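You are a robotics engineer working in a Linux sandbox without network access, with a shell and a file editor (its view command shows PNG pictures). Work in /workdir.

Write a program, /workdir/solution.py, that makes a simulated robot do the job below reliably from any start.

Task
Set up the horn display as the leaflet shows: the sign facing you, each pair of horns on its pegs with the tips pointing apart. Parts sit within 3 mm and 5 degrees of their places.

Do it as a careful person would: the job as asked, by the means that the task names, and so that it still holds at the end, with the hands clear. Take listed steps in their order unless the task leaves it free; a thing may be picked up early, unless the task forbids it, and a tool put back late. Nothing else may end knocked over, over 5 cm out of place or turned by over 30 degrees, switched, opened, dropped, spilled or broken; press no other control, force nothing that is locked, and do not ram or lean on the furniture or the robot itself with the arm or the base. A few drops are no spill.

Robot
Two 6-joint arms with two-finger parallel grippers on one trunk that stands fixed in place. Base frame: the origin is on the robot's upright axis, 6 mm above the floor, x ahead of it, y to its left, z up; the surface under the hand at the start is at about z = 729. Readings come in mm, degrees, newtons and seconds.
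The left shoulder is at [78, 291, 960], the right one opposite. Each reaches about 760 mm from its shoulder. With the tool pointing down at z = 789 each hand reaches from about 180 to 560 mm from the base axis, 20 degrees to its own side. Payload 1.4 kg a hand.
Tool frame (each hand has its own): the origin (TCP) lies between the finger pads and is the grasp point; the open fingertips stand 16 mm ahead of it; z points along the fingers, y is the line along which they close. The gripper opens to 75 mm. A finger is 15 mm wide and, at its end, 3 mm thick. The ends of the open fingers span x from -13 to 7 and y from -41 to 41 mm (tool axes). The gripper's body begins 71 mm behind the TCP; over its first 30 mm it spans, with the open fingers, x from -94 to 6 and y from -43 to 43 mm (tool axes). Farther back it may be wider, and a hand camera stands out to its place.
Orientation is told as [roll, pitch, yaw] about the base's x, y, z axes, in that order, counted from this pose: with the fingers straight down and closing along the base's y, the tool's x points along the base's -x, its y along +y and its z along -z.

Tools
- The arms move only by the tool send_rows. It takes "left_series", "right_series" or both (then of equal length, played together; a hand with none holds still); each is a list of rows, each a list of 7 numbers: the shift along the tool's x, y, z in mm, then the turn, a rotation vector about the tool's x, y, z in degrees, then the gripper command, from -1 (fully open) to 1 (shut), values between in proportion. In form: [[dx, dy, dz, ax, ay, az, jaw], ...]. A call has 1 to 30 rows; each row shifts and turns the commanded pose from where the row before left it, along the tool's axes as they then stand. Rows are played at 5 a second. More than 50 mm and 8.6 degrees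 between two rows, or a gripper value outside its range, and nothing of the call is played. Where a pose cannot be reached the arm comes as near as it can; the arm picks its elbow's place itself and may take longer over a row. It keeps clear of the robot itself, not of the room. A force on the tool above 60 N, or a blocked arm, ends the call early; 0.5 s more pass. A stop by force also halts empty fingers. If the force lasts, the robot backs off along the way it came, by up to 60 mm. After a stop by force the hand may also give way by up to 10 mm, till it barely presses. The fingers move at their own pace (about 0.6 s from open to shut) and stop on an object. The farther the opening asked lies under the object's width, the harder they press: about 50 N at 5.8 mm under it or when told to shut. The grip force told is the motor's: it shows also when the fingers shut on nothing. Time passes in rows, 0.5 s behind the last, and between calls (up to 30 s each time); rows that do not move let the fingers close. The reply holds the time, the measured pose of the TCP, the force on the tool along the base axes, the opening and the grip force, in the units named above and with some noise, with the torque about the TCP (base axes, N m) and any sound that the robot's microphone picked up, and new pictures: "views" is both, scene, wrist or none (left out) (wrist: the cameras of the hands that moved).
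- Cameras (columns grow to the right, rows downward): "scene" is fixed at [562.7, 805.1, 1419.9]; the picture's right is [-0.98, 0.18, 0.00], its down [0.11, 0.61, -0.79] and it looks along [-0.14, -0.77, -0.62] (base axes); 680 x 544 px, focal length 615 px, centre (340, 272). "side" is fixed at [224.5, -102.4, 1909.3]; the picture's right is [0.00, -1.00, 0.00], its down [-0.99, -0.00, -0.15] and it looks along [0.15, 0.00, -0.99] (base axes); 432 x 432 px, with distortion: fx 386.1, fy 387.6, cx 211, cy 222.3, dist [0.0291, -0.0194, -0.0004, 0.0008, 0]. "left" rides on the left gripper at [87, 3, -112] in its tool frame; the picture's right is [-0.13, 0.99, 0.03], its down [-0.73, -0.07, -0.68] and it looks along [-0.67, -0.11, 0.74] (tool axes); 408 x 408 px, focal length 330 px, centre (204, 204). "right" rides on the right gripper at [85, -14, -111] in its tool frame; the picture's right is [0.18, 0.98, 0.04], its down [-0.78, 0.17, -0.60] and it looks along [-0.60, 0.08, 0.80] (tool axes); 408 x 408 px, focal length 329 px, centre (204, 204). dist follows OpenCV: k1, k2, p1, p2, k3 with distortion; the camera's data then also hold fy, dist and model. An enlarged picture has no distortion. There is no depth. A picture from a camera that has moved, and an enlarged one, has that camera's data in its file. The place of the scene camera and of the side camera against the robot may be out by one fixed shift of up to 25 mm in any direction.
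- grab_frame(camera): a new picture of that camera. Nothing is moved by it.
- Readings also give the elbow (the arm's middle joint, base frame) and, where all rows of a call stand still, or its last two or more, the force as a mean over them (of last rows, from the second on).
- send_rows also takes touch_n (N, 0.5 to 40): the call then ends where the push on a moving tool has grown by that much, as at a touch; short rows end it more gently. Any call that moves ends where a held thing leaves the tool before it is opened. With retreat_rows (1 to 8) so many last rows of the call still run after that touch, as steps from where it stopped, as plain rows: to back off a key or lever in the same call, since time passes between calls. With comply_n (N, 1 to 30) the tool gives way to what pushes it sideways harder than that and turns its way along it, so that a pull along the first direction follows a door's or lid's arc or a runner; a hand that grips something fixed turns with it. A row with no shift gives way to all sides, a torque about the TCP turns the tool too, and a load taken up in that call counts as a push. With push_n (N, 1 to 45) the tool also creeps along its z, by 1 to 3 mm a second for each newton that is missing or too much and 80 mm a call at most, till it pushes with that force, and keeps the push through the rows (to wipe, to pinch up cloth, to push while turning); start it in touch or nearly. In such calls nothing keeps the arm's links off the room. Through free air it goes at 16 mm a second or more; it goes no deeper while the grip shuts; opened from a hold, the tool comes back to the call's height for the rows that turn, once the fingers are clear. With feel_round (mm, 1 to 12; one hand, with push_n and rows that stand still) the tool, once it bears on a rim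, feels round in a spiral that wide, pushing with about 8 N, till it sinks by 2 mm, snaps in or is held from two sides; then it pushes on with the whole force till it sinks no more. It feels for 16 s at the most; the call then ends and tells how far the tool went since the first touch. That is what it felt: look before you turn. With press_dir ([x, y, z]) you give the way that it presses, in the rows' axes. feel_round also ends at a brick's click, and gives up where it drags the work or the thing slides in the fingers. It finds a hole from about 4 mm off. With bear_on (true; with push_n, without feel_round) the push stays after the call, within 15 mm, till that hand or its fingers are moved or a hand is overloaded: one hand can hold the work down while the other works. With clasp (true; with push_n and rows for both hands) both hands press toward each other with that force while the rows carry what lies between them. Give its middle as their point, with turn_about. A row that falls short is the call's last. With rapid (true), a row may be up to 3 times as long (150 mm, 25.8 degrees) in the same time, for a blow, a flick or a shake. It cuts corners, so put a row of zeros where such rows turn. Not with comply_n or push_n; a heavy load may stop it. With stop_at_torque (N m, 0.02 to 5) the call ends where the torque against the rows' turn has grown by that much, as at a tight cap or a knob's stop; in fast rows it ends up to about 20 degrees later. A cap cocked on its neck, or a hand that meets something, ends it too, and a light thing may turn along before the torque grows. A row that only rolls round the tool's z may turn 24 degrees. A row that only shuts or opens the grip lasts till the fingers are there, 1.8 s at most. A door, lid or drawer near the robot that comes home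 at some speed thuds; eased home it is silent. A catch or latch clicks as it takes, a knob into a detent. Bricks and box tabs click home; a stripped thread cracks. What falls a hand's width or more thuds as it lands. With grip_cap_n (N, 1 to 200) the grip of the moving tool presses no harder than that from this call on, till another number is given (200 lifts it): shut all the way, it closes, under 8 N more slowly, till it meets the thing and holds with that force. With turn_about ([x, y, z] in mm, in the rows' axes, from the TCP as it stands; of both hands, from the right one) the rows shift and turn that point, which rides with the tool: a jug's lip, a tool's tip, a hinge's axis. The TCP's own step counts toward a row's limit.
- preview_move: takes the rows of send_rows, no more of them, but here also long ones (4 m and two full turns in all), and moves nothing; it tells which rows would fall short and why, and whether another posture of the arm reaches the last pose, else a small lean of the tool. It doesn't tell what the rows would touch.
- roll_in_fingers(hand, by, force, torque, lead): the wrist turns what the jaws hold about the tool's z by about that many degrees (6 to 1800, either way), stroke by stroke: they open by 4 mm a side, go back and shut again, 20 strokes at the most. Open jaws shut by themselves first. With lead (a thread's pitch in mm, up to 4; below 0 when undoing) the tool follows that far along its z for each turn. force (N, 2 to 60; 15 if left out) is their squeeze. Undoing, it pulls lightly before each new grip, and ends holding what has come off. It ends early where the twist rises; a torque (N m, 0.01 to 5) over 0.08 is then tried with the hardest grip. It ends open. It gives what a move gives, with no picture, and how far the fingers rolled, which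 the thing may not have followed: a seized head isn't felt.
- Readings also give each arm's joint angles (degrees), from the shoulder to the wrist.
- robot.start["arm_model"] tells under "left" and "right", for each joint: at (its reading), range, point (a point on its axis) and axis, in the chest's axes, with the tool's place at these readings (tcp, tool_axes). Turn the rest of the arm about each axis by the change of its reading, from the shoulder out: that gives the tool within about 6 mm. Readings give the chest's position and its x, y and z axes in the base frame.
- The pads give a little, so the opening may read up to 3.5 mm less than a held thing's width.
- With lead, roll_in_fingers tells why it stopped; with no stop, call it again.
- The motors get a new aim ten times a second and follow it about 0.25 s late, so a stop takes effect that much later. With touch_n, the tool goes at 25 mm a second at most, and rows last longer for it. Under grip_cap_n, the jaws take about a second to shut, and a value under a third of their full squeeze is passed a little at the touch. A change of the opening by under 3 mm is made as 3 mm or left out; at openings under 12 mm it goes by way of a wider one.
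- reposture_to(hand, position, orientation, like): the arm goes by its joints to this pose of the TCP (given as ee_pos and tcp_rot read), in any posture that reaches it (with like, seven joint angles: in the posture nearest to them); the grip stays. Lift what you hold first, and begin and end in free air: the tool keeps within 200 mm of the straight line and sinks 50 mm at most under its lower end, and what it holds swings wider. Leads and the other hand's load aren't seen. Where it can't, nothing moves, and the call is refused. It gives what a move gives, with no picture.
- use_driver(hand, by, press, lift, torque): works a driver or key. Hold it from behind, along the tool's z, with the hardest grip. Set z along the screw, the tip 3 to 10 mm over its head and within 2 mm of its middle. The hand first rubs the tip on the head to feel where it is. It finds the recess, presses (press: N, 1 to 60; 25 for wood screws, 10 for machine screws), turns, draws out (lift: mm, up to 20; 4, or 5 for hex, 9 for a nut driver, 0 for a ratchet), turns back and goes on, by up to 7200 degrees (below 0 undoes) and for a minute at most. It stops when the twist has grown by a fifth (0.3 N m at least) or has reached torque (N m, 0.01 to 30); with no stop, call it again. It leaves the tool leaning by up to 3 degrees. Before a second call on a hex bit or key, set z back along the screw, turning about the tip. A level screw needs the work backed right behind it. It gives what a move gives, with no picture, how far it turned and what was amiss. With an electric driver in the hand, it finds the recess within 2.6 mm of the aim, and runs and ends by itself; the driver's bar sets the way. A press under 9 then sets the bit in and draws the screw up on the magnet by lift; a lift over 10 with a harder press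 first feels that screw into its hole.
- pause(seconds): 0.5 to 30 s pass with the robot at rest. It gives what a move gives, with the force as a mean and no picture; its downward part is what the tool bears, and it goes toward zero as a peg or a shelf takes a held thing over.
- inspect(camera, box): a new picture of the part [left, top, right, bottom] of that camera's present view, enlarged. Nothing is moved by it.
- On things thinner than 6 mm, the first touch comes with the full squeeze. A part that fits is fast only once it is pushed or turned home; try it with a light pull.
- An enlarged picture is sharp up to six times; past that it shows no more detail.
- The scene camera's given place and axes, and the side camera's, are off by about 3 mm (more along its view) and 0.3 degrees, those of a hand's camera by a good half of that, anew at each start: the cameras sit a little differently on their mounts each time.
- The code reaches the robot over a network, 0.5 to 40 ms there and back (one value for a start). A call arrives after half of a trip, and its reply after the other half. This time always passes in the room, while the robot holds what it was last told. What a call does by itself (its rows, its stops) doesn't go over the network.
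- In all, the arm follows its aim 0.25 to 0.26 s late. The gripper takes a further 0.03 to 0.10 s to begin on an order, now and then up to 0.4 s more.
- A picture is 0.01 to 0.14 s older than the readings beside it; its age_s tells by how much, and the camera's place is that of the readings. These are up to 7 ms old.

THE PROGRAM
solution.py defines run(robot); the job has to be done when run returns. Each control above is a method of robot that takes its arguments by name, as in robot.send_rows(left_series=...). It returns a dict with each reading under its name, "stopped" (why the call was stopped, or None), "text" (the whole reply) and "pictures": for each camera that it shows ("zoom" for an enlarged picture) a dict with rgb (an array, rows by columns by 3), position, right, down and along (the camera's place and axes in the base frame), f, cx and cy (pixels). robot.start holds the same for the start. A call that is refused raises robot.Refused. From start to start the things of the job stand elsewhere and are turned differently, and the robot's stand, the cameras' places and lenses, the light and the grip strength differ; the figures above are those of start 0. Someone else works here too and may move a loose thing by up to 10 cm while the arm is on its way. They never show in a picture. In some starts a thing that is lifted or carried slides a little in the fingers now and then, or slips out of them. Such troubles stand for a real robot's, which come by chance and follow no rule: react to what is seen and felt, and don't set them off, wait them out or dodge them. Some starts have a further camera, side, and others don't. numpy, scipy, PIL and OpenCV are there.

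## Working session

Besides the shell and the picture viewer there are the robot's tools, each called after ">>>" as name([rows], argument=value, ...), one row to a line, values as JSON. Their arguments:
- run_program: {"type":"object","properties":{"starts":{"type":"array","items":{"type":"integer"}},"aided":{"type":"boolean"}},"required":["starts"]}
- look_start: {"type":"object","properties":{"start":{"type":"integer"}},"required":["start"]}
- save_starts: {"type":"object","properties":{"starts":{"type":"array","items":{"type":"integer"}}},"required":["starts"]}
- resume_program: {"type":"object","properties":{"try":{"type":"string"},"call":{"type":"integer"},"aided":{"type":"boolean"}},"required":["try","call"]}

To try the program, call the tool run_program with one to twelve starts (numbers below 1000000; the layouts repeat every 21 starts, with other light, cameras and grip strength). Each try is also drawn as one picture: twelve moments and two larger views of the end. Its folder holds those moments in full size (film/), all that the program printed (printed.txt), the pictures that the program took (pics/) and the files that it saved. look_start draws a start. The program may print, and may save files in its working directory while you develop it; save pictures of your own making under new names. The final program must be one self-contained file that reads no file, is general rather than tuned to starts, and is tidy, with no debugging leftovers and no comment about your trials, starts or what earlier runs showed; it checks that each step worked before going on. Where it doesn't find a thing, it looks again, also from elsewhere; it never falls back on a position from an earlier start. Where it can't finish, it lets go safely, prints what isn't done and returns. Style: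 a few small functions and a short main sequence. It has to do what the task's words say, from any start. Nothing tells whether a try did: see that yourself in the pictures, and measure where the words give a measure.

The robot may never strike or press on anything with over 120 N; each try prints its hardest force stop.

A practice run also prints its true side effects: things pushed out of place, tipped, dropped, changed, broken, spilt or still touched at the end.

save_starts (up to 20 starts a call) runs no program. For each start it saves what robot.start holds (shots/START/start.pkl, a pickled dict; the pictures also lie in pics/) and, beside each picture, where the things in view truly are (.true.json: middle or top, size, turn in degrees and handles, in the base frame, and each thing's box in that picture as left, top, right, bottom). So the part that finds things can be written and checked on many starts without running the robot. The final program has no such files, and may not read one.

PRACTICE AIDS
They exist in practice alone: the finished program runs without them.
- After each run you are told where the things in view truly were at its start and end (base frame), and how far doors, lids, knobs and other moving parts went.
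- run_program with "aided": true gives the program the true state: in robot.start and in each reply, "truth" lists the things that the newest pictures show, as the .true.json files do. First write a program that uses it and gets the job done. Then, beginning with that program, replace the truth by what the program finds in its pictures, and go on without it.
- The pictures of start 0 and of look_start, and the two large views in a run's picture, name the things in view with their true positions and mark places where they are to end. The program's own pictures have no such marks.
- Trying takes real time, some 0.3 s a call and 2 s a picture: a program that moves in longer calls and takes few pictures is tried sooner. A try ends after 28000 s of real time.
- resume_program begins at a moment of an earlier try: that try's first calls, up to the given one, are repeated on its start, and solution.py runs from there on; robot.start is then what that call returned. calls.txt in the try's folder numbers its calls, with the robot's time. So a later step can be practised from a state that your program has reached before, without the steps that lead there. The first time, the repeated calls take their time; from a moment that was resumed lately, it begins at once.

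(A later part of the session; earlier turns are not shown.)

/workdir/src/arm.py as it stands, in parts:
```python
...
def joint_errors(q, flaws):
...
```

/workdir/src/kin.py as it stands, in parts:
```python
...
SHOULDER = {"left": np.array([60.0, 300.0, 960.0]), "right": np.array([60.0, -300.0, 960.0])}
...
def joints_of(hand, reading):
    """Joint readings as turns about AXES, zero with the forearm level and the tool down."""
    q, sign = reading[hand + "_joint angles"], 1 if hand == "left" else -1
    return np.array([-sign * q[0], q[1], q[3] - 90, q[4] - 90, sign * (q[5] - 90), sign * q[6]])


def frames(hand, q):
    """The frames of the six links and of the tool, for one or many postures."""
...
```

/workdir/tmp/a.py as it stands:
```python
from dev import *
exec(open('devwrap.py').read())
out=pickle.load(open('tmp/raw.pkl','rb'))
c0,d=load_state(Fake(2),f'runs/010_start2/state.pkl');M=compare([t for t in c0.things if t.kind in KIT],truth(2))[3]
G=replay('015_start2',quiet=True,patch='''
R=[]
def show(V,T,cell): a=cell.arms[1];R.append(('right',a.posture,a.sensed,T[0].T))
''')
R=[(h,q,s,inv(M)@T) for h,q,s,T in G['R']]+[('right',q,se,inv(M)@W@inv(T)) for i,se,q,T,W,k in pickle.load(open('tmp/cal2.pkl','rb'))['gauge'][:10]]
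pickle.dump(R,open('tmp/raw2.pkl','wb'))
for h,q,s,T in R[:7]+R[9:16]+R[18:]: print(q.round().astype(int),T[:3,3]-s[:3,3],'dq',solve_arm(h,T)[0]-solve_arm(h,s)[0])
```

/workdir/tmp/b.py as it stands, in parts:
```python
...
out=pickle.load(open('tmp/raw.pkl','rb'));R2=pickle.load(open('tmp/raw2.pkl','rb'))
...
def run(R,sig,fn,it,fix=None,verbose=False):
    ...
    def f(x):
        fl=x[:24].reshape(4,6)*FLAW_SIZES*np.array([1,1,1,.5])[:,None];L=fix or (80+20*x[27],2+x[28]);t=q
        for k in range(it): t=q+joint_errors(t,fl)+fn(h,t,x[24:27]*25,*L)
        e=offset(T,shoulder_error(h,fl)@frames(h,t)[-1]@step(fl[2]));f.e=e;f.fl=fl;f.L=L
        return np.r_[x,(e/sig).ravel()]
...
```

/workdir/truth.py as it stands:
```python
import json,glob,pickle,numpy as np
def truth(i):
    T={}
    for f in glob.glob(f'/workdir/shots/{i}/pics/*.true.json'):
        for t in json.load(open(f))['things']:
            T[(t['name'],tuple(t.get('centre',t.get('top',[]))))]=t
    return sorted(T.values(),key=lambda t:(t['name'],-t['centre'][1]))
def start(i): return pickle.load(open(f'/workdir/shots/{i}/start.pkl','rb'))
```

```bash
cd /workdir && cat src/survey.py src/plan.py
```

```text
# ---------------------------------------------------------------- finding the parts
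KIT = {"shelf": 2, "sign": 1, "side": 2, "horn": 12}
HORN_BALANCE = np.array([2.0, 0, 19.0])


def resting(shape, turns, gap=0.0):
    """Poses with these turns in which the shape's middle is over the origin and its lowest point at gap."""
    T = pose(R=turns)
    return pose(-apply(T, [shape.middle])[:, 0] * [1, 1, 0] + np.outer(gap - apply(T, shape.corners)[..., 2].min(1), Z)) @ T


def lying(horn):
    """How a horn's shape lies, rolled by each eighth of a turn."""
    rolls = [resting(horn, rot(np.outer(range(60, 125), Y)) @ rot(Z * roll)) for roll in range(0, 360, 45)]
    return np.array([poses[apply(poses, [HORN_BALANCE])[:, 0, 2].argmin()] for poses in rolls])


def stances_of(kind, shape):
    """The ways in which a part may stand or lie: for each, its poses and how far it may differ from them."""
    upright, level, tipped = np.eye(3)[None], (2, 2, 2, 0.2, 0.2, 2), (2, 2, 4, 5, 5, 12)
    if kind == "horn":
        return [(spun(np.eye(4), range(0, 360, 15)), (1.5, 1.5, 1.5, 0.2, 0.2, 6)), (spun(lying(shape), range(0, 360, 15)), tipped)]
    return [(spun(resting(shape, upright, 8.0 * (kind == "shelf")), np.linspace(0, 360 if kind == "side" else 180, 60, False)), level)]


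def nearest_views(cell, views, thing, most=6):
    """The views that show the thing best."""
    points = carried(thing.world, thing.shape.balls)[::3, :3]
    merits = [view.sees(points, cell.others(thing)).mean() * min(view.f / norm(view.eye - thing.middle), 1.3) for view in views]
    return [views[i] for i in np.argsort(merits)[::-1][:most] if merits[i] > 0.1]


def fit_in_views(cell, views, thing, sigma, scene):
    """Fit the thing to the views that show it best; returns the share of its edges met in them."""
    views = nearest_views(cell, views, thing)
    fit(views, [thing], {thing: sigma}, scene, 12, 1.0)
    marks = np.zeros((len(views), 2))
    for mark, view in zip(marks, views):
        seen = Frame(thing.T, thing.shape)
        mark[:] = fit([view], [seen], {seen: loose(1, 0.3)}, [other for other in scene if other is not thing], 4)[0]
    return marks.prod(1).sum() / (marks[:, 1].sum() + 15)


def overlaps(thing, others):
    return clearance(carried(thing.world, thing.shape.balls), others) < -2.5


def candidates(cell, views, kind, tiles, wanted, variants=1):
    """Parts of a kind that the views show apart from the known things, the surest first, with their marks."""
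    shape, found, chosen = cell.shape(kind), [], []
    for stances, sigma in stances_of(kind, shape):
        sure = [thing for mark, thing in chosen if mark > 0.55]
        if len(sure) >= wanted:
            break
        most = 5 * (wanted - len(sure)) + 5
        for T in search(views, shape, stances, cell.grounded(tiles), cell.things + sure, 5, most, variants):
            thing = Frame(T, shape, kind=kind)
            if not overlaps(thing, sure):
                found.append((fit_in_views(cell, views, thing, sigma, cell.things + sure), thing))
                sure += [thing] * int(found[-1][0] > 0.55 and variants == 1)
        chosen = []
        for mark, thing in sorted(found, key=lambda pair: -pair[0]):
            if not overlaps(thing, cell.things + [other for _, other in chosen]):
                chosen.append((mark, thing))
    return chosen


def find_leaflet(cell, views):
    """The leaflet, which leans back behind the base."""
    shape, foot = leaflet_shape(), cell.base.T @ pose((145, 0, -26))
    stances = spun(pose(R=foot[:3, :3] @ rot(-60 * Y)), range(-24, 25, 2))
    guesses = search(views, shape, stances, tiling(foot, (-70, 110), (-200, 200), 5), spread=7, most=3)
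    return Frame(best_fit(views, shape, guesses, (4, 4, 2, 1, 1, 1), cell.things)[0], shape, kind="leaflet")


def stand_under(thing, level):
    """Room for the low holders or battens on which a board is delivered."""
    height, margin = {"shelf": (7, (4, 0)), "sign": (12, (9, -40)), "side": (14, (-22, 8))}[thing.kind]
    x, y = (span(0, size) for size in np.ptp(thing.shape.corners, axis=0)[:2] + 2 * np.array(margin))
    return Frame(thing.T, Shape([box(x, y, level - thing.T[2, 3] + np.array([0, height]))]))


def sweep(cell, earlier=()):
    """Sightings of the whole bench, each half by its own hand."""
    sightings = []
    for arm, side in zip(cell.arms[::-1], (-1, 1)):
        for x, y in ((-140, 120), (50, 170), (90, 310), (-130, 300), (-100, 440), (100, 450)):
            points = apply(cell.base.T, (x, side * y, 1) + box((-60, 0, 60), (-70, 0, 70), [0]))
            for _ in range(2):
                if face(cell, arm, points, 360, [s.view for s in [*earlier, *sightings[-1:]]]):
                    sightings.append(Sighting(cell, arm))
        rest(cell, arm)
    return sightings


def close_views(cell, points, distance, count=2, facing=Z):
    """Enlarged views of the points from several sides, by the nearer hand."""
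    arm, views = cell.nearer_arm(points.mean(0)), []
    rest(cell, cell.other(arm))
    while len(views) < count and face(cell, arm, points, distance, views, facing):
        views.append(cell.view(arm, points))
    return views


def examine(cell, kind, point, reach):
    """The likeliest part of a kind within reach of a point, and its mark, from a close look."""
    extent = reach + cell.shape(kind).radius
    views = close_views(cell, point + box((-extent, 0, extent), (-extent, 0, extent), [0]), 130 + 1.6 * extent, 3)
    found = candidates(cell, views, kind, tiling(pose(point), (-reach, reach), (-reach, reach), 3), 1, 4) if views else []
    return found[0] if found else (0.0, None)


def find_parts(cell, sightings, kind):
    """Add all parts of a kind to the known things; doubtful ones get a closer look."""
    tiles = tiling(cell.base.T, (-240, 260), (-550, 550), 4) if kind == "horn" else tiling(cell.base.T, (-240, 130), (-400, 400), 6)
    missing = KIT[kind]
    for _ in range(3):
        for mark, thing in candidates(cell, [s.view for s in sightings], kind, tiles, missing)[:missing + 3]:
            if mark < 0.45 or kind == "horn" and (mark < 0.55 or thing.T[2, 2] < 0.9):
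                mark, thing = examine(cell, kind, thing.middle, 20)
            if mark > 0.43:
                cell.things.append(thing)
                missing -= 1
            if not missing:
                return
        sightings += sweep(cell, sightings)
    print(f"Not found: {missing} of the {kind} parts.")


def turn_lettering(cell, views, sign):
    """Turn the sign's frame so that the face with the lettering looks along its -x."""
    lettered = []
    for side in (-1, 1):
        points = apply(sign.T, box([side * SIGN_THICK], np.linspace(-100, 100, 60), np.linspace(28, 50, 8)) * cell.scale)
        contrasts = []
        for view in views:
            seen = points[view.sees(points, cell.things, sign)]
            if len(seen) > 150 and side * unit(view.eye - sign.middle) @ sign.T[:3, 0] > 0.25:
                dark, light = np.percentile(view.sample(view.project(seen))[:, 0], (30, 93)) + 10
                contrasts.append(light / dark)
        lettered.append(np.median(contrasts or [1.5]))
    if lettered[1] > lettered[0]:
        sign.T = sign.T @ turn(Z * 180)


COLOURS = {"black": (0.22, 0.22, 0.23), "red": (0.65, 0.2, 0.2), "gold": (0.95, 0.72, 0.25),
           "green": (0.3, 0.55, 0.3), "white": (0.95, 0.95, 0.93), "blue": (0.25, 0.38, 0.75)}


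def tint(cell, views, thing, points, grey_points):
    """The colour at the points against that at some neutral points, as logarithms."""
    found = []
    for view in views:
        groups = [group[view.sees(group, cell.others(thing))] for group in (points, grey_points)]
        if min(map(len, groups)) > 2:
            own, grey = (np.log(np.median(view.sample(view.project(group)), 0) + 6.0) for group in groups)
            found.append(own - grey)
    return np.median(found or [np.zeros(3)], 0)


def name_colours(tints, each):
    """Names for the tints, with each colour used so many times at most."""
    names = list(COLOURS) * each
    misses = (np.array(tints)[:, None] - np.log([COLOURS[name] for name in names])) @ CONTRAST
    return [names[j] for j in optimize.linear_sum_assignment(norm(misses) ** 2)[1]]


def colour_horns(cell, views):
    horns, tints = [thing for thing in cell.things if thing.kind == "horn"], []
    for horn in horns:
        around = cell.grounded(circle(horn.middle, 55, 40)[:, :3]) + Z
        tints.append(tint(cell, nearest_views(cell, views, horn), horn, apply(horn.T, horn.shape.rings[5:20, :3]), around))
    for horn, colour in zip(horns, name_colours(tints, 2)):
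        horn.colour = colour


def read_leaflet(cell, views, leaflet):
    """The colours of the six pairs in the leaflet's plan: front row first, left before right."""
    plan = Frame(leaflet.T @ pose(PLAN_AT + Z), plan_shape())
    views = views + close_views(cell, plan.middle + 1.4 * (plan.corners - plan.middle) + 5 * Z, 280, 2, plan.T[:3, 2])
    views = nearest_views(cell, views, plan)
    if fit_in_views(cell, views, plan, loose(3, 1), cell.others(leaflet)) < 0.45:
        raise Trouble("the leaflet's plan could not be read")
    paper = apply(plan.T, box([49], np.linspace(-60, 60, 30), [0]))
    pairs = [box(span(x, 8), [y + d for y in pair for d in (-4, 4)], [0]) * PLAN_SCALE for x in ROW_X for pair in (PEG_Y[:2], PEG_Y[2:])]
    return name_colours([tint(cell, views, leaflet, apply(plan.T, points), paper) for points in pairs], 1)


def note_bare_spots(cell, views):
    """Remember the spots on the bench that some view shows to be plain and bare."""
    spots = cell.grounded(apply(cell.base.T, box(range(-215, 100, 15), range(-480, 481, 15), [0])))
    patches = spots[:, None] + np.vstack([circle(Z, radius, 20)[:, :3] for radius in (8, 16, 24)])
    bare = np.zeros(len(spots), bool)
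    for view in views:
        near = np.flatnonzero(~bare & view.sees(spots + Z, cell.things))
        shades = np.log(view.sample(view.project(patches[near])) + 10.0) @ CONTRAST
        bare[near] = (np.ptp(shades, axis=1) < (0.3, 0.12, 0.16)).all(1) if len(near) else False
    level = np.ptp(cell.grounded(patches)[..., 2], axis=1) == 0
    cell.bare_spots = np.unique(np.vstack([cell.bare_spots, spots[bare & level]]), axis=0)


def survey(cell):
    """Calibrate, find every part and read the leaflet; returns the colours of the six pairs."""
    sightings = calibrate(cell)
    bounds = [box((-900, 900), y, (-300, 900)) for y in ((-900, -630), (700, 900))]
    bench = box((-260, 600), (-700, 700), (-90, -(MAT_DEPTH + MAT_THICK) * cell.scale))
    cell.mat = Frame(pose(np.array([-58, 0, -MAT_DEPTH]) * cell.scale), mat_shape().scaled(cell.scale), cell.base)
    cell.fixtures += [Frame(np.eye(4), Shape(bounds + [bench]), cell.base), cell.mat]
    sightings += sweep(cell)
    for kind in ("shelf", "sign", "side"):
        find_parts(cell, sightings, kind)
    refine(cell, sightings)
    refine(cell, sightings)
    views = [s.view for s in sightings]
    fit(views, [cell.mat], {cell.mat: (6, 6, 0.3, 0, 0, 0.5)}, cell.things)
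    leaflet = find_leaflet(cell, views)
    cell.things.append(leaflet)
    cell.unknown = [Frame(cell.base.T, Shape([box((-260, 600), (-700, 700), (-90, 55))]))]
    find_parts(cell, sightings, "horn")
    cell.unknown = [stand_under(thing, cell.mat.world[2, 3]) for thing in cell.things if thing.kind in ("shelf", "sign", "side")]
    for name in list(cell.cameras):
        calibrate_fixed_camera(cell, name)
    for sign in (thing for thing in cell.things if thing.kind == "sign"):
        turn_lettering(cell, views, sign)
    colour_horns(cell, [s.view for s in sightings])
    note_bare_spots(cell, views)
    return read_leaflet(cell, views, leaflet)

# ---------------------------------------------------------------- choosing grips
GRIP = np.dtype([("pose", float, (4, 4)), ("width", float), ("cost", float)])
SPARE = {"side": 26, "sign": 24, "shelf": 16, "horn": 11}
HOVER = {"side": (0, 0, 32), "sign": (0, 0, 42), "shelf": (-10, 0, 30), "horn": (0, 0, 26)}
STAND_OFF = 50.0
Move = collections.namedtuple("Move", "cost arm grip target how next_grip", defaults=[None] * 5)
NO_MOVE = Move(np.inf)


def grips_at(spots, headings, pitches, depth):
    """Grips with level jaws on spots (x, y, z, width, cost), so far ahead of the tool's origin."""
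    rows = np.array([(*spot, a, b) for spot in spots for a in headings for b in pitches], float)
    T = pose(rows[:, :3], rot(rows[:, 5:6] * Z) @ rot(rows[:, 6:] * Y) @ DOWN) @ pose(-depth * Z)
    return np.rec.fromarrays([T, rows[:, 3], rows[:, 4]], GRIP)


@functools.lru_cache(maxsize=None)
def all_grips(cell, arm, kind):
    """The grips that fit a kind of part, cheaper where they hold it better."""
    k, fan = np.array([cell.scale] * 4 + [1]), range(-112, 113, 8)
    if kind == "side":
        faces = [(x, 0, z, SIDE_THICK, (x / 45) ** 2) for x, z in (
            (-40, 18), (-15, 20), (0, 40), (0, 62), (20, 40), (20, 62), (45, 30), (45, 60), (52, 85), (52, 108))]
        sets = [grips_at(faces * k, (0, 180), fan, 4),
                grips_at([(NOTCH_X, 0, z, 27, 2.5) for z in (96, 112)] * k, (90, 270), fan, 12)]
    elif kind == "sign":
        faces = [(0, y, z, SIGN_THICK, (y / 80) ** 2) for y in range(-120, 121, 20) for z in (25, 42, 58)]
        sets = [grips_at(faces * k, (90, 270), fan, 4)]
    elif kind == "shelf":
        edges = [(0, y, z, SHELF_WIDTH, (y / 50) ** 2) for y in range(-90, 91, 15) for z in (-4, -2)]
        sets = [grips_at(edges * k, (90, 270), range(-60, 61, 5), 9)]
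    else:
        heights = np.array([13, 18, 25, 33])
        centres, radii = horn_line(heights / HORN_HEIGHT)
        sets = [grips_at(np.column_stack([centres, 2 * radii, (heights / 20) ** 2]) * k, range(0, 360, 12), range(-120, 121, 6), 9)]
    grips = np.concatenate(sets).view(np.recarray)
    upper = arm.hand_balls[:, 2] < -15
    part = [Frame(np.eye(4), cell.shape(kind))]
    return grips[clearance(carried(grips.pose, arm.opened(grips.width)[:, upper]), part) > 1]


def rate(cell, arm, thing, poses, grips, quick=False):
    """The cost of having the thing in each grip at each pose: high where joints or fingers have little room."""
    T, lift = poses[:, None] @ grips.pose, HOVER[thing.kind][2] * Z
    stations = [pose(lift) @ T] if quick else [pose(lift) @ T, pose(lift / 2) @ T] + [
        T @ pose(-back * Z) for back in (0, 0.4 * STAND_OFF, STAND_OFF)]
    postures, room = arm.reach(np.array(stations))
    room = room.min(0)
    costs = np.where(room > 1, grips.cost + 8 / np.maximum(room, 1), np.inf)
    at, which = np.nonzero(room > 1)
    if not quick:
        obstacles = cell.obstacles(thing) + cell.other(arm).parts(cell.other(arm).rest)
        gaps = np.full(len(at), 30.0)
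        for station in (2, 0, 1, 3, 4):
            live, spare = gaps > -1, SPARE[thing.kind] * (station > 1)
            if live.any():
                balls = arm.balls(postures[station, at[live], which[live]], grips.width[which[live]] + spare)
                gaps[live] = np.minimum(gaps[live], clearance(balls, obstacles, 12))
        costs[at, which] += np.where(gaps > -1, 6 * np.exp(-gaps / 2), np.inf)
    return costs


def usable(cell, arm, thing, T, grips=None):
    """The grips that work on the thing at a pose, with the cost of that added."""
    grips = (all_grips(cell, arm, thing.kind) if grips is None else grips).copy()
    if len(grips):
        grips.cost = rate(cell, arm, thing, T[None], grips)[0]
    return grips[np.isfinite(grips.cost)]


def some(cell, grips, count=50):
    """A varied choice among the cheaper grips."""
    return grips[np.argsort(grips.cost - 0.8 * cell.random.gumbel(size=len(grips)))[:count]]


def relays(cell, thing, giver, first, taker, second, poses):
    """The most promising poses for changing from one of the first grips to one of the second, with all costs."""
    if not (len(first) and len(second) and len(poses)):
        return []
    sides = (giver, first), (taker, second)
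    hopes = sum(rate(cell, arm, thing, poses, grips, True).min(1) for arm, grips in sides)
    poses = poses[np.argsort(hopes)[:24]]
    return zip(poses, *(rate(cell, arm, thing, poses, grips) for arm, grips in sides))


def plan_hand_over(cell, thing, giver, first, taker, second):
    """The cheapest way to pass the thing from hand to hand in the air."""
    first, second, random, best = some(cell, first), some(cell, second), cell.random, NO_MOVE
    R = rot(random.normal(0, 25, (500, 3))) @ rot(np.outer(random.uniform(0, 360, 500), Z))
    poses = pose(random.uniform((300, -130, 960), (560, 130, 1130), (500, 3)), R) @ pose(-thing.shape.middle)
    poses = poses[clearance(carried(poses, thing.shape.balls), cell.obstacles(thing)) > 25]
    for T, giving, taking in relays(cell, thing, giver, first, taker, second, poses):
        js = np.flatnonzero(np.isfinite(taking))
        if not len(js):
            continue
        stations = np.array([T @ second.pose[js] @ pose(-back * Z) for back in (0, STAND_OFF)])
        balls = taker.balls(taker.reach(stations)[0], second.width[js] + SPARE[thing.kind])
        for i in np.argsort(giving)[:12]:
            if giving[i] + taking.min() < best.cost:
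                parts = giver.parts(giver.reach(T @ first.pose[i])[0], first.width[i] + SPARE[thing.kind])
                gaps = clearance(balls, parts, 60).min(0)
                costs = giving[i] + taking[js] + np.where(gaps > 12, 600 / (gaps ** 2 + 1), np.inf)
                best = cheapest([best, Move(costs.min(), giver, first[i], T, "hand over", second[js[costs.argmin()]])])
    return best


def plan_set_down(cell, thing, giver, first, taker, second, stances):
    """The cheapest way to set the thing down in one of the stances and take it anew."""
    spots = cell.bare_spots[clearance(np.insert(cell.bare_spots + 15 * Z, 3, 0, 1)[:, None],
                                      [other for other in cell.things if other is not thing], 50) > 42]
    if not len(spots):
        return NO_MOVE
    first, second = some(cell, first), some(cell, second)
    poses = pose(cell.random.choice(spots, 500)) @ cell.random.choice(spun(stances, range(0, 360, 10)), 500)
    return cheapest(Move(giving.min() + taking.min(), giver, first[giving.argmin()], T, "set down")
                    for T, giving, taking in relays(cell, thing, giver, first, taker, second, poses))


def cheapest(moves):
    return min(moves, key=lambda move: move.cost, default=NO_MOVE)


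def standable(arm, grips):
    """The grips with which a horn can be stood up, at worst tipped so little that it rights itself.

    Returns them with the cost of that tipping added, and the tipping as poses.
    """
    tips = np.arange(0, 22, 3)
    axes = unit(np.cross(grips.pose[:, :3, 2], -Z))
    tipped = pose(np.multiply.outer(HORN_GIRTH[0] * np.sin(np.radians(tips)), Z)[:, None],
                  rot(np.multiply.outer(tips, axes).reshape(-1, 3)).reshape(len(tips), -1, 3, 3))
    balls = carried(tipped @ grips.pose, arm.opened(grips.width))
    gaps = (balls[..., 2] - balls[..., 3]).min(-1)
    choice = ((tips[:, None] / 10) ** 2 + 6 * np.exp(-gaps / 2)).argmin(0), np.arange(len(grips))
    grips = grips.copy()
    grips.cost += (tips[choice[0]] / 10) ** 2
    return grips[gaps[choice] > 1], tipped[choice][gaps[choice] > 1]


def plan_horn_regrip(cell, horn, entries, exits):
    """Stand the horn where it can be taken to its peg; else anywhere; else lay it where it can be stood up."""
    upright = [(arm, standable(arm, all_grips(cell, arm, "horn"))[0]) for arm in cell.arms]
    anyhow = [option for option, (_, grips) in zip(upright, exits) if len(grips)]
    moves = []
    for extra, options in ((0, exits), (7, anyhow)):
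        for (giver, first), (taker, second) in itertools.product(entries, options):
            if len(first) and cheapest(moves).cost > extra + first.cost.min() + 3:
                real, tipped = standable(giver, first)
                pretended = real.copy()
                pretended.pose = tipped @ real.pose
                move = plan_set_down(cell, horn, giver, pretended, taker, second, np.eye(4))
                if move.arm:
                    i = abs(pretended.pose - move.grip.pose).sum((1, 2)).argmin()
                    moves.append(move._replace(cost=move.cost + extra, grip=real[i], target=move.target @ tipped[i]))
    for (giver, first), (taker, second) in itertools.product(entries, upright):
        if len(first) and cheapest(moves).cost > 14 + first.cost.min():
            move = plan_set_down(cell, horn, giver, first, taker, second[second.pose[:, 2, 2] > -0.75], lying(horn.shape)[[2, 6]])
            moves.append(move._replace(cost=move.cost + 9))
    return cheapest(moves)


def plan(cell, thing, goal):
    """The next move that brings a thing, loose or in a hand, toward its goal."""
    holders = [arm for arm in cell.arms if arm.held is thing]
    if holders:
        entries = [(arm, np.rec.fromarrays([[inv(thing.T)], [arm.opening], [0]], GRIP)) for arm in holders]
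    else:
        entries = [(arm, usable(cell, arm, thing, thing.T)) for arm in cell.arms]
    best = cheapest(Move(grips.cost.min(), arm, grips[grips.cost.argmin()], T, "mount")
                    for arm, first in entries for T in goal for grips in [usable(cell, arm, thing, T, first)] if len(grips))
    if best.cost < 5 + 3 * len(holders):
        return best
    exits = [(arm, usable(cell, arm, thing, goal[0])) for arm in cell.arms]
    if thing.kind == "horn":
        other = plan_horn_regrip(cell, thing, entries, exits)
    else:
        other = cheapest(plan_hand_over(cell, thing, *entry, *exit) for entry in entries for exit in exits if entry[0] is not exit[0])
    return cheapest([best, other._replace(cost=other.cost + 1)])
```

```bash
cd /workdir && cat src/act.py src/main.py devwrap.py exp7.py exp5.py; cat tmp/b.py
```

```text
# ---------------------------------------------------------------- handling the parts
DEPTH = {"side": 14.4, "shelf": 9.2, "sign": 32.2, "horn": 11.3}
JOINTS = {"side": [box((-40, 40), (-8, 8), (-18, 20))], "horn": [box((-16, 16), (-16, 16), (-4, 64))]}
JOINTS["shelf"] = JOINTS["sign"] = [box((-26, 26), span(y, 36), (-12, 36)) for y in (-SLOT_Y, SLOT_Y)]
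SLIP = np.array([1.5, 0.7, 1.5, 1, 3, 1])


def settle(arm, T, within=0.7):
    """Nudge the tool till it stands within so many mm of a pose."""
    for _ in range(7):
        miss = arm.tool.T[:3, 3] - T[:3, 3]
        if norm(miss * [1, 1, 0.5]) < within and norm(offset(arm.tool.T, T)[3:]) < within * 0.7:
            return
        arm.slide(between(arm.tool.T, T, 0.65), 1.5)


def spot(cell, arm, thing, views):
    """Add a view of a loose thing by the hand near it, and renew its pose; tells whether it is still there."""
    views.append(cell.view(arm, thing.middle + 1.2 * (thing.corners - thing.middle)))
    sigma = np.r_[2, 2, 1.5, 0.5, 0.5, 1] if thing.kind != "horn" else np.r_[2, 2, 1.5, 0.5, 0.5, 3] if thing.T[2, 2] > 0.9 else loose(2, 5)
    before = thing.T
    share, count = fit(views, [thing], {thing: sigma}, cell.things, 16)[0]
    log('spot', thing.kind, share, count, offset(before, thing.T)); show(views[-1:], [thing], cell)
    return share > 0.35


def take(cell, arm, thing, grip):
    """Close the hand on a thing that stands, lies or is held by the other hand."""
    arm.bias, views = np.eye(4), []
    arm.set_jaw(grip.width + SPARE[thing.kind])
    travel(cell, arm, arm.reach(thing.world @ grip.pose @ pose(-STAND_OFF * Z))[0])
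    for back in (22, 0):
        if not spot(cell, arm, thing, views):
            raise Trouble("the part is not where it was")
        arm.slide(thing.world @ grip.pose @ pose(-back * Z), 6)
    settle(arm, thing.world @ grip.pose)
    spot(cell, arm, thing, views)
    arm.set_jaw(0, grip_cap_n=35)
    arm.set_jaw(0)
    log('grip', arm.opening, grip.width, offset(thing.world @ grip.pose, arm.tool.T), ft(arm))
    if abs(arm.opening - grip.width + 1) > 3.5:
        raise Trouble("the fingers missed the part")
    thing.attach(arm.tool)
    arm.held = thing


def pick(cell, arm, thing, grip):
    rest(cell, cell.other(arm))
    take(cell, arm, thing, grip)
    arm.slide(pose(HOVER[thing.kind][2] * Z) @ arm.tool.T, 4)
    check_hold(cell, arm)


def check_hold(cell, arm):
    thing, before = arm.held, arm.held.T
    views = [cell.view(arm, thing.middle + 1.2 * (thing.corners - thing.middle))]
    seat = Frame(np.eye(4), parent=arm.tool)
    thing.attach(seat)
    share, count = fit(views, [thing], {seat: SLIP}, cell.things)[0]
    thing.attach(arm.tool)
    log('hold', share, count, offset(np.eye(4), seat.T), arm.opening, ft(arm)); show(views, [thing], cell)


def gauge(cell, arm, thing, target):
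    """Measure how a thing near its place, held or not, stands against the parts already mounted."""
    joints = [np.vstack([apply(T, joint * cell.scale) for T in (thing.world, target)]) for joint in JOINTS[thing.kind]]
    boards, views, free = [t for t in cell.mounted if t is not thing and t.kind != "horn"], [], {}
    for source in (arm, cell.other(arm), *cell.cameras):
        own = [cell.view(source, joint) for joint in joints if cell.blank_view(source).sees(joint, []).mean() > 0.3]
        pivot = Frame(target)
        if source is arm:
            own = own if len(own) == len(joints) else own + [cell.view(arm)]
            arm.tool.attach(pivot)
        for view in own:
            view.camera.attach(arm.tool if source is arm else pivot)
        if own:
            free[pivot] = loose(3.5, 0.7) if source is arm else loose(2, 0.3)
        views += own
    seat = Frame(np.eye(4), parent=arm.tool) if arm.held else Frame(thing.T)
    free[seat] = SLIP if arm.held else loose(1.5, 2)
    thing.attach(seat)
    s0 = seat.T
    marks = fit(views, [thing] + boards, free, cell.things)
    log('  off', offset(target, thing.world))
    supports = [board for board in boards if clearance(carried(target, thing.shape.balls), [board]) < 1]
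    marks = fit(views, [thing] + supports, {frame: sigma / 4 for frame, sigma in free.items()}, cell.things, 1)
    log('gauge', marks.round(2).tolist(), 'seat', offset(s0, seat.T), 'piv', *[offset(target, p.T) for p in list(free)[:-1]]); show(views, [thing] + boards, cell)
    thing.attach(arm.tool if arm.held else None)
    arm.bias = inv(arm.modelled) @ arm.tool.world
    arm.sense(arm.sensed)
    log('  off', offset(target, thing.world))
    return marks[0, 0]


def let_go(cell, arm):
    thing, arm.held = arm.held, None
    thing.attach(None)
    arm.set_jaw(arm.opening + SPARE[thing.kind])
    arm.slide(arm.tool.T @ pose(-STAND_OFF * Z), 8)


def lower(arm, by, pace=2.0):
    """Lower the tool by so many mm, and take back what it could not follow; returns how far it got."""
    start = arm.tool.T
    arm.slide(pose(-by * Z) @ start, pace)
    sunk = start[2, 3] - arm.tool.T[2, 3]
    log('  lower', by, arm.tool.T[:3, 3] - start[:3, 3], ft(arm))
    if sunk < by - 2:
        arm.slide(pose((by - sunk - 1) * Z) @ arm.tool.T, 3)
    return sunk


def insert(cell, arm, thing, target):
    depth = DEPTH[thing.kind] * cell.scale
    for attempt in range(5):
        aside = np.r_[cell.random.normal(0, 0.7, 2), 0] * (attempt > 1)
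        poised = pose((depth + 3) * Z + aside) @ target @ inv(thing.T)
        arm.slide(poised, 3)
        settle(arm, poised, 0.8)
        log('  poised', offset(target, thing.world), ft(arm))
        height = offset(target, thing.world)[2]
        if height - lower(arm, height - depth + 6, 1.5) < depth - 3:
            lower(arm, offset(target, thing.world)[2] + 5)
            log('  home', offset(target, thing.world), ft(arm))
            return
        gauge(cell, arm, thing, target)
    raise Trouble("not in")


def mount(cell, arm, target):
    thing = arm.held
    rest(cell, cell.other(arm))
    hover = pose(cell.base.T[:3, :3] @ HOVER[thing.kind]) @ target
    travel(cell, arm, arm.reach(hover @ inv(thing.T))[0])
    gauge(cell, arm, thing, target)
    arm.slide(pose((DEPTH[thing.kind] + 8) * Z) @ target @ inv(thing.T), 3)
    gauge(cell, arm, thing, target)
    insert(cell, arm, thing, target)
    let_go(cell, arm)
    gauge(cell, arm, thing, target)
    thing.T = target
    cell.mounted.append(thing)


def hand_over(cell, giver, target, grip):
    thing, taker = giver.held, cell.other(giver)
    travel(cell, giver, giver.reach(target @ inv(thing.T))[0])
    check_hold(cell, giver)
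    thing.attach(None)
    giver.held = None
    take(cell, taker, thing, grip)
    giver.set_jaw(giver.opening + SPARE[thing.kind])
    giver.slide(giver.tool.T @ pose(-STAND_OFF * Z), 8)
    check_hold(cell, taker)


def set_down(cell, arm, target):
    thing = arm.held
    travel(cell, arm, arm.reach(pose(HOVER[thing.kind][2] * Z) @ target @ inv(thing.T))[0])
    check_hold(cell, arm)
    arm.slide(pose(10 * Z) @ target @ inv(thing.T), 4)
    lower(arm, 15)
    let_go(cell, arm)
    thing.T = pose(cell.grounded(thing.T[:3, 3]), rot(Z * heading(thing.T)))

# ---------------------------------------------------------------- the job
Place = collections.namedtuple("Place", "name kind colour poses")


def places(cell, colours):
    """Where the parts belong, in the leaflet's order."""
    def at(x, y, z, *headings):
        return cell.base.T @ pose(np.array([x, y, z]) * cell.scale, rot(np.outer(headings, Z)))

    levels = (0, STEP_Z[0] + SHELF_THICK, STEP_Z[1] + SHELF_THICK)
    found = [Place(f"{name} side", "side", "", at(SLOT_X, y, 0, 0)) for name, y in (("left", SLOT_Y), ("right", -SLOT_Y))]
    found += [Place(f"{name} shelf", "shelf", "", at(ROW_X[row], 0, levels[row], 0, 180)) for name, row in (("lower", 1), ("upper", 2))]
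    found += [Place("sign", "sign", "", at(SLOT_X + NOTCH_X, 0, NOTCH_Z - SIGN_CUT, 0))]
    for row, peg in itertools.product((2, 1, 0), (0, 3, 1, 2)):
        colour = colours[2 * row + peg // 2]
        found.append(Place(f"{('left', 'right')[peg % 2]} {colour} horn", "horn", colour,
                           at(ROW_X[row], PEG_Y[peg], levels[row], (90, -90)[peg % 2])))
    return found

# ---- development wrapper: records every call so that the try can be replayed offline
import pickle as _pk, time as _tm, traceback as _tb, os as _os
cv2.setNumThreads(1)
np.set_printoptions(precision=1,suppress=True,linewidth=200)
_lf=None
def log(*a):
    global _lf
    if _lf is None: _lf=open('log.txt','w')
    print('[%d]'%REC.n,*[round(float(x),2) if isinstance(x,(float,np.floating)) else x for x in a],file=_lf,flush=True)
class Rec:
    def __init__(s,robot):
        s.robot=robot;s.start=robot.start;s.Refused=robot.Refused;s.n=0;s.f=open('rec.pkl','wb');_pk.dump(robot.start,s.f);s.last=robot.start;s.truth=robot.start.get('truth')
    def __getattr__(s,name):
        def call(**k):
            try: r=getattr(s.robot,name)(**k)
            except s.Refused as e:
                _pk.dump((name,k,str(e)),s.f);s.f.flush();log('REFUSED',e);raise
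            s.n+=1
            d=dict(r);d['pictures']={c:{**p,'rgb':cv2.imencode('.png',p['rgb'],[16,1])[1]} for c,p in r.get('pictures',{}).items()}
            _pk.dump((name,k,d),s.f);s.f.flush()
            if 'time_s' in r: s.last=r
            if r.get('truth'): s.truth=r['truth']
            return r
        return call
def run(robot):
    global REC
    REC=robot if type(robot).__name__=='Replay' else Rec(robot);t=_tm.time()
    try: main(REC)
    except Exception:
        if type(robot).__name__=='Replay': raise
        log(_tb.format_exc());print(_tb.format_exc()[-400:])
    import resource
    print('calls',REC.n,'real %.0f cpu %.0f MB %.0f'%(_tm.time()-t,_tm.process_time(),resource.getrusage(0).ru_maxrss/1e3))

def dump_state(cell,name,**extra):
    import sys,types
    def fr(f): return dict(T=f.T,kind=f.kind,colour=f.colour,parent=f.parent is not None,blocks=f.shape.blocks,edges=f.shape.edges)
    _pk.dump(dict(n=REC.n,scale=cell.scale,things=[fr(t) for t in cell.things],fixtures=[fr(t) for t in cell.fixtures],unknown=[fr(t) for t in cell.unknown],mounted=[cell.things.index(t) for t in cell.mounted],
       cameras=cell.cameras,bare=cell.bare_spots,arms=[(a.flaws,a.mount,a.told_mount) for a in cell.arms],pics={k:{**p,'rgb':p['rgb']*0} for k,p in cell.robot.start['pictures'].items()},**extra),open(name,'wb'))
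def load_state(robot,path):
    d=_pk.load(open(path,'rb'));robot.start=dict(robot.start,pictures=d['pics'])
    if 'left_ee_pos' not in robot.start: robot.start=dict(robot.pause(seconds=0.5),pictures=d['pics'])
    cell=Cell(robot);cell.scale=d['scale'];cell.cameras=d['cameras'];cell.bare_spots=d['bare']
    def fr(f):
        t=Frame(f['T'],cell.shape(f['kind']) if f['kind'] in('base',*KIT) else Shape(f['blocks'],f['edges']),cell.base if f['parent'] else None,f['kind']);t.colour=f['colour'];return t
    cell.things=[fr(f) for f in d['things']];cell.base=cell.things[0];cell.fixtures=[fr(f) for f in d['fixtures']];cell.mat=cell.fixtures[-1];cell.unknown=[fr(f) for f in d['unknown']];cell.mounted=[cell.things[i] for i in d['mounted']]
    for a,(a.flaws,a.mount,a.told_mount) in zip(cell.arms,d['arms']): a.sense(a.sensed)
    return cell,d
def ft(a): return 'F%s g%.1f/%.0f lag%s'%(REC.last[a.hand+'_ft_force'],a.opening,REC.last[a.hand+'_grasp_force'],(a.sensed[:3,3]-a.aim[:3,3]))
def _draw(v,things,scene):
    im=np.ascontiguousarray((255*(v.rgb[...,::-1]/255)**.7).astype('u1'))
    for t in things:
        W=t.world;P=apply(W,t.shape.outline(apply(inv(W),v.eye))[:,:3]);P=P[v.sees(P,scene if t in scene else [t,*scene],t)]
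        for u in v.project(P): cv2.circle(im,tuple(np.round(u*16).astype(int)),18,(255,255,0) if t is things[0] else (0,255,0),-1,cv2.LINE_AA,4)
    return cv2.resize(im,(im.shape[1]*408//im.shape[0],408),interpolation=cv2.INTER_AREA)
def show(views,things,cell):
    if not views: return
    ims=[_draw(v,things,cell.things) for v in views];ims=[np.pad(i,((0,0),(0,max(0,408-i.shape[1])),(0,0)))[:,(max(i.shape[1],408)-408)//2:][:,:408] for i in ims]
    k=3 if len(ims)!=4 else 4;ims+=[ims[0]*0]*(-len(ims)%k if len(ims)>k else 0)
    d='/workdir/tmp/dbg' if type(REC).__name__=='Replay' else 'dbg';_os.makedirs(d,exist_ok=True)
    cv2.imwrite(d+'/%04d.jpg'%REC.n,np.vstack([np.hstack(ims[i:i+k]) for i in range(0,len(ims),k)]))
def main(robot):
    global cell
    cell,d=load_state(robot,'/workdir/runs/010_start2/state.pkl')
    for a in cell.arms:
        v=cell.base.middle-SHOULDER[a.hand];a.rest=np.array([np.degrees(np.arctan2(v[1],v[0])),-20,16,-5,0,0])
    for P in places(cell,d['colours'])[:8]:
        opts=[t for t in cell.things if t.kind==P.kind and t not in cell.mounted and t.colour==P.colour]
        m,t=min(((plan(cell,t,P.poses),t) for t in opts),key=lambda x:x[0].cost)
        while t not in cell.mounted:
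            log('==',P.name,m.how,m.cost,m.arm.hand,offset(np.eye(4),m.grip.pose)[:3],m.grip.pose[:3,2])
            if not m.arm.held: pick(cell,m.arm,t,m.grip)
            if m.how=='mount': mount(cell,m.arm,m.target)
            elif m.how=='hand over': hand_over(cell,m.arm,m.target,m.next_grip)
            else: set_down(cell,m.arm,m.target)
            if t not in cell.mounted: m=plan(cell,t,P.poses)
        for a in cell.arms: rest(cell,a)
        robot.pause(seconds=0.5)
        dump_state(cell,'state%d.pkl'%REC.n,colours=d['colours'])
def main(robot):
    global cell
    cell=Cell(robot)
    colours=survey(cell)
    print(colours,len(cell.things),list(cell.cameras),len(cell.bare_spots),REC.last['time_s'])
    for a in cell.arms: rest(cell,a)
    robot.pause(seconds=0.5)
    dump_state(cell,'state.pkl',colours=colours)
from dev import *
out=pickle.load(open('tmp/raw.pkl','rb'));R2=pickle.load(open('tmp/raw2.pkl','rb'))
def ana(h,q,s,L0,p):
    a=np.radians(q);pitch=a[:,1:4].sum(-1);bend=a[:,2]+1.331;line=a[:,1]+bend*.49;c,sn=np.cos,np.sin
    o=s[0]*c(a[:,0])+s[1]*sn(a[:,0]);ac=-s[0]*sn(a[:,0])+s[1]*c(a[:,0]);d=516*c(bend/2);sw=ac/(20+d*sn(line)-74*sn(pitch))
    d6=-sw*c(pitch)/c(a[:,4]);dp=d6*sn(a[:,4]);o=o+74*dp*c(pitch);up=s[2]-74*dp*sn(pitch)
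    st=o*sn(line)+up*c(line);nod=(o*c(line)-up*sn(line))/d;lev=258*sn(bend/2);db=-st/lev*np.minimum(1,abs(lev/L0))**p
    return np.degrees(np.stack([sw,nod-db*.49,db,dp-nod-db*.51,sw*sn(pitch),d6],-1))
def svd(h,q,s,L0,p):
    F=frames(h,q);ax=np.stack([F[j][:,:3,AXES[j]] for j in range(6)],1);P=np.stack([F[-1][:,:3,3]-F[j][:,:3,3] for j in range(6)],1)/1000
    J=np.concatenate([np.cross(ax,P),ax],2).transpose(0,2,1);U,S,V=np.linalg.svd(J);g=np.minimum(1,S/(L0/1250))**p/S
    return np.degrees(np.einsum('nji,nj->ni',V,g*(np.r_[s/1000,0,0,0]@U)))
def run(R,sig,fn,it,fix=None,verbose=False):
    h=R[0][0];q=np.array([solve_arm(h,r[2])[0] for r in R]);T=np.array([r[3] for r in R])
    def f(x):
        fl=x[:24].reshape(4,6)*FLAW_SIZES*np.array([1,1,1,.5])[:,None];L=fix or (80+20*x[27],2+x[28]);t=q
        for k in range(it): t=q+joint_errors(t,fl)+fn(h,t,x[24:27]*25,*L)
        e=offset(T,shoulder_error(h,fl)@frames(h,t)[-1]@step(fl[2]));f.e=e;f.fl=fl;f.L=L
        return np.r_[x,(e/sig).ravel()]
    r=optimize.least_squares(f,np.zeros(29));f(r.x)
    print(h,fn.__name__,it,'cost %.1f'%r.cost,'rms',np.sqrt((f.e**2).mean(0)),'s',r.x[24:27]*25,np.array(f.L),f.fl[0],f.fl[1].round(2).tolist(),f.fl[2],f.fl[3])
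    if verbose: print(f.e)
A=[r for r in out[2] if r[0]=='right']
sig=np.array([[1.5]*3+[.3]*3]*len(A)+[[1.5]*3+[1]*3]*18+[[1]*3+[.3]*3]*10)
for fn in (ana,svd):
    for it in (1,6): run(A+R2,sig,fn,it)
run(A+R2,sig,ana,6,(1,2))
for i in out:
    for h in SHOULDER:
        A=[r for r in out[i] if r[0]==h]
        for fix in((1,2),(80,2)): run(A,np.array([1.5]*3+[.3]*3),ana,6,fix)
```

```bash
cd /workdir && cat dev.py t9.py t6.py dm.py; ls runs
```

```text
import os
os.environ['OPENBLAS_NUM_THREADS']='1'
import pickle,json,glob,time,sys
for _f in 'head geom kin shapes vision hand arm cell calib survey plan act main'.split():
    if os.path.exists(f'/workdir/src/{_f}.py'): exec(compile(open(f'/workdir/src/{_f}.py').read(),f'/workdir/src/{_f}.py','exec'))
exec(open('/workdir/explib.py').read())
from mont import mont
from truth import truth,start
cv2.setNumThreads(1)
def load(n): return pickle.load(open(glob.glob(f'/workdir/runs/{n}/log.pkl')[0],'rb'))
def bgr(p): return np.ascontiguousarray(p['rgb'][...,::-1])
def draw(v,things,scene=(),k=1,g=1):
    im=cv2.resize((255*(v.rgb[...,::-1]/255)**g).astype('u1'),None,fx=k,fy=k,interpolation=cv2.INTER_CUBIC)
    for t in things:
        W=t.world;P=apply(W,t.shape.outline(apply(inv(W),v.eye))[:,:3]);P=P[v.sees(P,scene if t in scene else [t,*scene],t)]
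        for u in (v.project(P)+.5)*k-.5: cv2.circle(im,tuple(np.round(u*16).astype(int)),16,(255,255,0),-1,cv2.LINE_AA,4)
    return im
class End(BaseException): pass
def calls(run):
    f=open(f'/workdir/runs/{run}/rec.pkl','rb');yield pickle.load(f)
    while True:
        try: yield pickle.load(f)
        except Exception: return
class Replay:
    replay=True
    class Refused(Exception): pass
    def __init__(s,run,upto=1e9): s.it=calls(run);s.start=s.last=next(s.it);s.n=0;s.upto=upto;s.truth=s.start.get('truth')
    def __getattr__(s,name):
        if name[0]=='_': raise AttributeError(name)
        def call(**k):
            c=next(s.it,None)
            if c is None or s.n>=s.upto: raise End()
            if c[0]!=name: print('DIVERGED',s.n,name,c[0]);raise End()
            r=c[2]
            if isinstance(r,str): raise s.Refused(r)
            s.n+=1
            for p in r['pictures'].values(): p['rgb']=cv2.imdecode(p['rgb'],1)
            if 'time_s' in r: s.last=r
            if r.get('truth'): s.truth=r['truth']
            return r
        return call
def replay(run,upto=1e9,patch='',quiet=False):
    """runs that try's own solution.py on its record; returns its globals"""
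    G={};exec(compile(open(f'/workdir/runs/{run}/solution.py').read(),f'/workdir/runs/{run}/solution.py','exec'),G);G['_lf']=open(os.devnull,'w') if quiet else sys.stdout;G['draw']=draw;G['End']=End;G['dump_state']=lambda *a,**k:0;exec(patch,G)
    try: G['run'](Replay(run,upto))
    except End: pass
    except G['Trouble'] as e: print('Trouble',e)
    return G
class Fake:
    """kinematic stand-in for the robot"""
    class Refused(Exception): pass
    def __init__(s,i): s.start=start(i);s.r=dict(s.start);s.T={h:rd(s.r,h) for h in SHOULDER};s.rows=0
    def send_rows(s,**k):
        for h in SHOULDER:
            for row in k.get(h+'_series',[]):
                assert norm(np.array(row[:3]))<=50 and norm(np.array(row[3:6]))<=8.6,row
                s.T[h]=s.T[h]@step(np.array(row[:6]));s.r[h+'_grip_width']=(1-row[6])*37.5;s.rows+=1
            q=solve_arm(h,s.T[h])[0];g=1 if h=='left' else -1
            s.r[h+'_ee_pos']=s.T[h][:3,3];s.r[h+'_tcp_rot']=Rotation.from_matrix(s.T[h][:3,:3]@DOWN).as_euler('xyz',degrees=True);s.r[h+'_joint angles']=[-g*q[0],q[1],0,q[2]+90,q[3]+90,g*q[4]+90,g*q[5]]
        s.rows+=3;return s.r
    def inspect(s,camera,box): return {'pictures':{'zoom':s.start['pictures'][camera]}}
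def true_base(T):
    sg=[t for t in T if 'sign' in t['name']][0];s=sg['size'][0]/288;R=rot(Z*(sg['yaw']-90));return pose(sg['centre']-Z*36*s+R@[120*s,0,19.5*s],R),s
def true_things(T):
    s=[t for t in T if 'sign' in t['name']][0]['size'][0]/288;out=[]
    for t in T:
        k=[k for k in ('side','shelf','sign','horn') if k in t['name']][0];R=rot(Z*(t['yaw']+90))
        f=Frame(pose(t['centre']-R@{'side':Z*65,'shelf':Z*0.9,'sign':Z*36,'horn':np.array([3.9,0,32.6])}[k]*s,R),kit_shape(k,s),kind=k);f.tilt=t['tilt'];f.colour=t['name'].split()[0];out.append(f)
    return out
def compare(things,T):
    tr=true_things(T);A=np.array([t.middle for t in tr]);B=np.array([t.middle for t in things]);M=np.eye(4)
    for lim in (40,10,5):
        D=norm(apply(M,A)[:,None]-B);j=D.argmin(1);ok=D.min(1)<lim;a,b=A[ok],B[j[ok]];R=Rotation.align_vectors(b-b.mean(0),a-a.mean(0))[0].as_matrix();M=pose(b.mean(0)-R@a.mean(0),R)
    D=norm(apply(M,A)[:,None]-B);return D.min(1),[things[j] for j in D.argmin(1)],tr,M
# compare state.pkl of runs with the truth
from dev import *
exec(open('devwrap.py').read())
for run in sys.argv[1:]:
    i=int(run.split('start')[1]);c,d=load_state(Fake(i),f'runs/{run}/state.pkl');T=truth(i)
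    e,m,tr,M=compare([t for t in c.things if t.kind in KIT],T)
    print(run,'scale %.3f/%.3f'%(c.scale,true_base(T)[1]),'M',offset(np.eye(4),M),d['colours'])
    print(' '.join('%s%s:%.1f/%.0f'%(b.kind[:2] if b.kind!='horn' else b.colour,'' if b.kind!='horn' or a.colour==b.colour else '!!'+a.colour,x,wrap(heading(a.T)-heading(M@b.T))) for x,a,b in zip(e,m,tr)))
# offline planner test on the true layouts
from dev import *
def fake_cell(i):
    r=Fake(i);c=Cell(r);T=truth(i);B,c.scale=true_base(T);s=c.scale
    c.base=Frame(B,c.shape('base'),kind='base');c.things=[c.base]+true_things(T)
    bounds = [box((-900, 900), y, (-300, 900)) for y in ((-900, -630), (700, 900))]
    bench = box((-260, 600), (-700, 700), (-90, -(MAT_DEPTH + MAT_THICK) * s))
    c.mat = Frame(pose(np.array([-58, 0, -MAT_DEPTH]) * s), mat_shape().scaled(s), c.base)
    c.fixtures += [Frame(np.eye(4), Shape(bounds + [bench]), c.base), c.mat]
    c.things.append(Frame(B@pose((140,0,-26),rot(-Y*60)),leaflet_shape(),kind='leaflet'))
    c.unknown=[stand_under(t,c.mat.world[2,3]) for t in c.things if t.kind in('shelf','sign','side')]
    for t in c.things:
        if t.kind=='horn' and t.tilt>20:
            L=lying(t.shape);t.T=pose(c.grounded(t.middle[None])[0],rot(Z*c.random.uniform(0,360)))@L[abs(np.degrees(np.arccos(L[:,2,2]))-t.tilt).argmin()]
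    sp=c.grounded(apply(B, box(range(-215, 100, 15), range(-480, 481, 15), [0])));pa=sp[:,None]+circle(Z,24,20)[:,:3]
    c.bare_spots=sp[(np.ptp(c.grounded(pa)[...,2],axis=1)==0)&(clearance(np.insert(sp,3,20,1)[:,None],c.unknown)>0)]
    return c
if __name__=='__main__':
  for i in map(int,sys.argv[1:]):
    c=fake_cell(i);t0=time.time();out=[]
    for a in c.arms: rest(c,a)
    for P in places(c,['white','blue','gold','green','black','red']):
        opts=[t for t in c.things if t.kind==P.kind and t not in c.mounted and (P.kind!='horn' or t.colour==P.colour)]
        if not opts: continue
        m,t=min(((plan(c,t,P.poses),t) for t in opts),key=lambda x:x[0].cost);o=P.kind[:2]*(P.kind!='horn')+'_'*int(t.T[2,2]<.9)
        for k in range(5):
            if m.cost==np.inf: o+='FAIL%s'%t.middle[:2].round();break
            o+='%s%s%.0f'%(m.arm.hand[0].upper(),m.how[0].replace('m',''),m.cost);t.T=m.target
            if m.how=='mount': break
            if m.how=='hand over':
                b=c.other(m.arm);g=usable(c,b,t,P.poses[0],np.rec.array(np.array([m.next_grip],GRIP)));o+='(%.0f)'%m.next_grip.cost;break
            m=plan(c,t,P.poses)
        t.T=P.poses[0];c.mounted.append(t);out.append(o)
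    print(i,' '.join(out),'t%.0f'%(time.time()-t0),flush=True)
# dm.py DIR n n n.. : pack debug pictures into tmp/m.png
import cv2,numpy as np,sys,os
d=sys.argv[1];d='tmp/dbg' if d=='-' else f'runs/{d}/dbg'
if os.path.exists('tmp/m.png'): os.remove('tmp/m.png')
tiles=[]
for n in sys.argv[2:]:
    im=cv2.imread(d+'/%04d.jpg'%int(n))
    for y in range(0,im.shape[0],408):
        for x in range(0,im.shape[1],408):
            t=im[y:y+408,x:x+408].copy()
            if t.mean()>3: cv2.putText(t,n,(3,16),0,.55,(0,0,255),2);tiles.append(t)
k=3 if len(tiles)<10 and len(tiles) not in(4,7,8) else 4;k=min(k,len(tiles));tiles+=[tiles[0]*0]*(-len(tiles)%k)
im=np.vstack([np.hstack(tiles[i:i+k]) for i in range(0,len(tiles),k)])
if k==4: im=cv2.resize(im,None,fx=.8,fy=.8,interpolation=cv2.INTER_AREA)
cv2.imwrite('tmp/m.png',im)
003_start1
004_start1
005_start4
006_start10
006_start3
006_start4
007_start0
007_start18
008_start0
008_start16
009_start0
009_start12
009_start13
009_start14
009_start16
009_start18
009_start6
009_start7
010_start0
010_start1
010_start2
010_start3
011_start2
012_start2
013_start2
014_start2
015_start2
```

```bash
cd /workdir && sed -n 1,19p tmp/b.py > tmp/a.py && cat >> tmp/a.py <<'E'
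    return f.fl,r.x[24:27]*25
from truth import start
for i in out:
    for h in SHOULDER:
        A=[r for r in out[i] if r[0]==h]
        fl,s=run(A,np.array([1.5]*3+[.3]*3),ana,1,(100,2))
        q=joints_of(h,start(i))
        print('   q0',q,'disp',frames(h,q+fl[0])[-1][:3,3]-frames(h,q)[-1][:3,3],'with sag',frames(h,q+joint_errors(q,fl))[-1][:3,3]-frames(h,q)[-1][:3,3])
E
python - < tmp/a.py
```

```text
Traceback (most recent call last):
  File "<stdin>", line 25, in <module>
  File "<stdin>", line 20, in run
AttributeError: 'function' object has no attribute 'fl'
```

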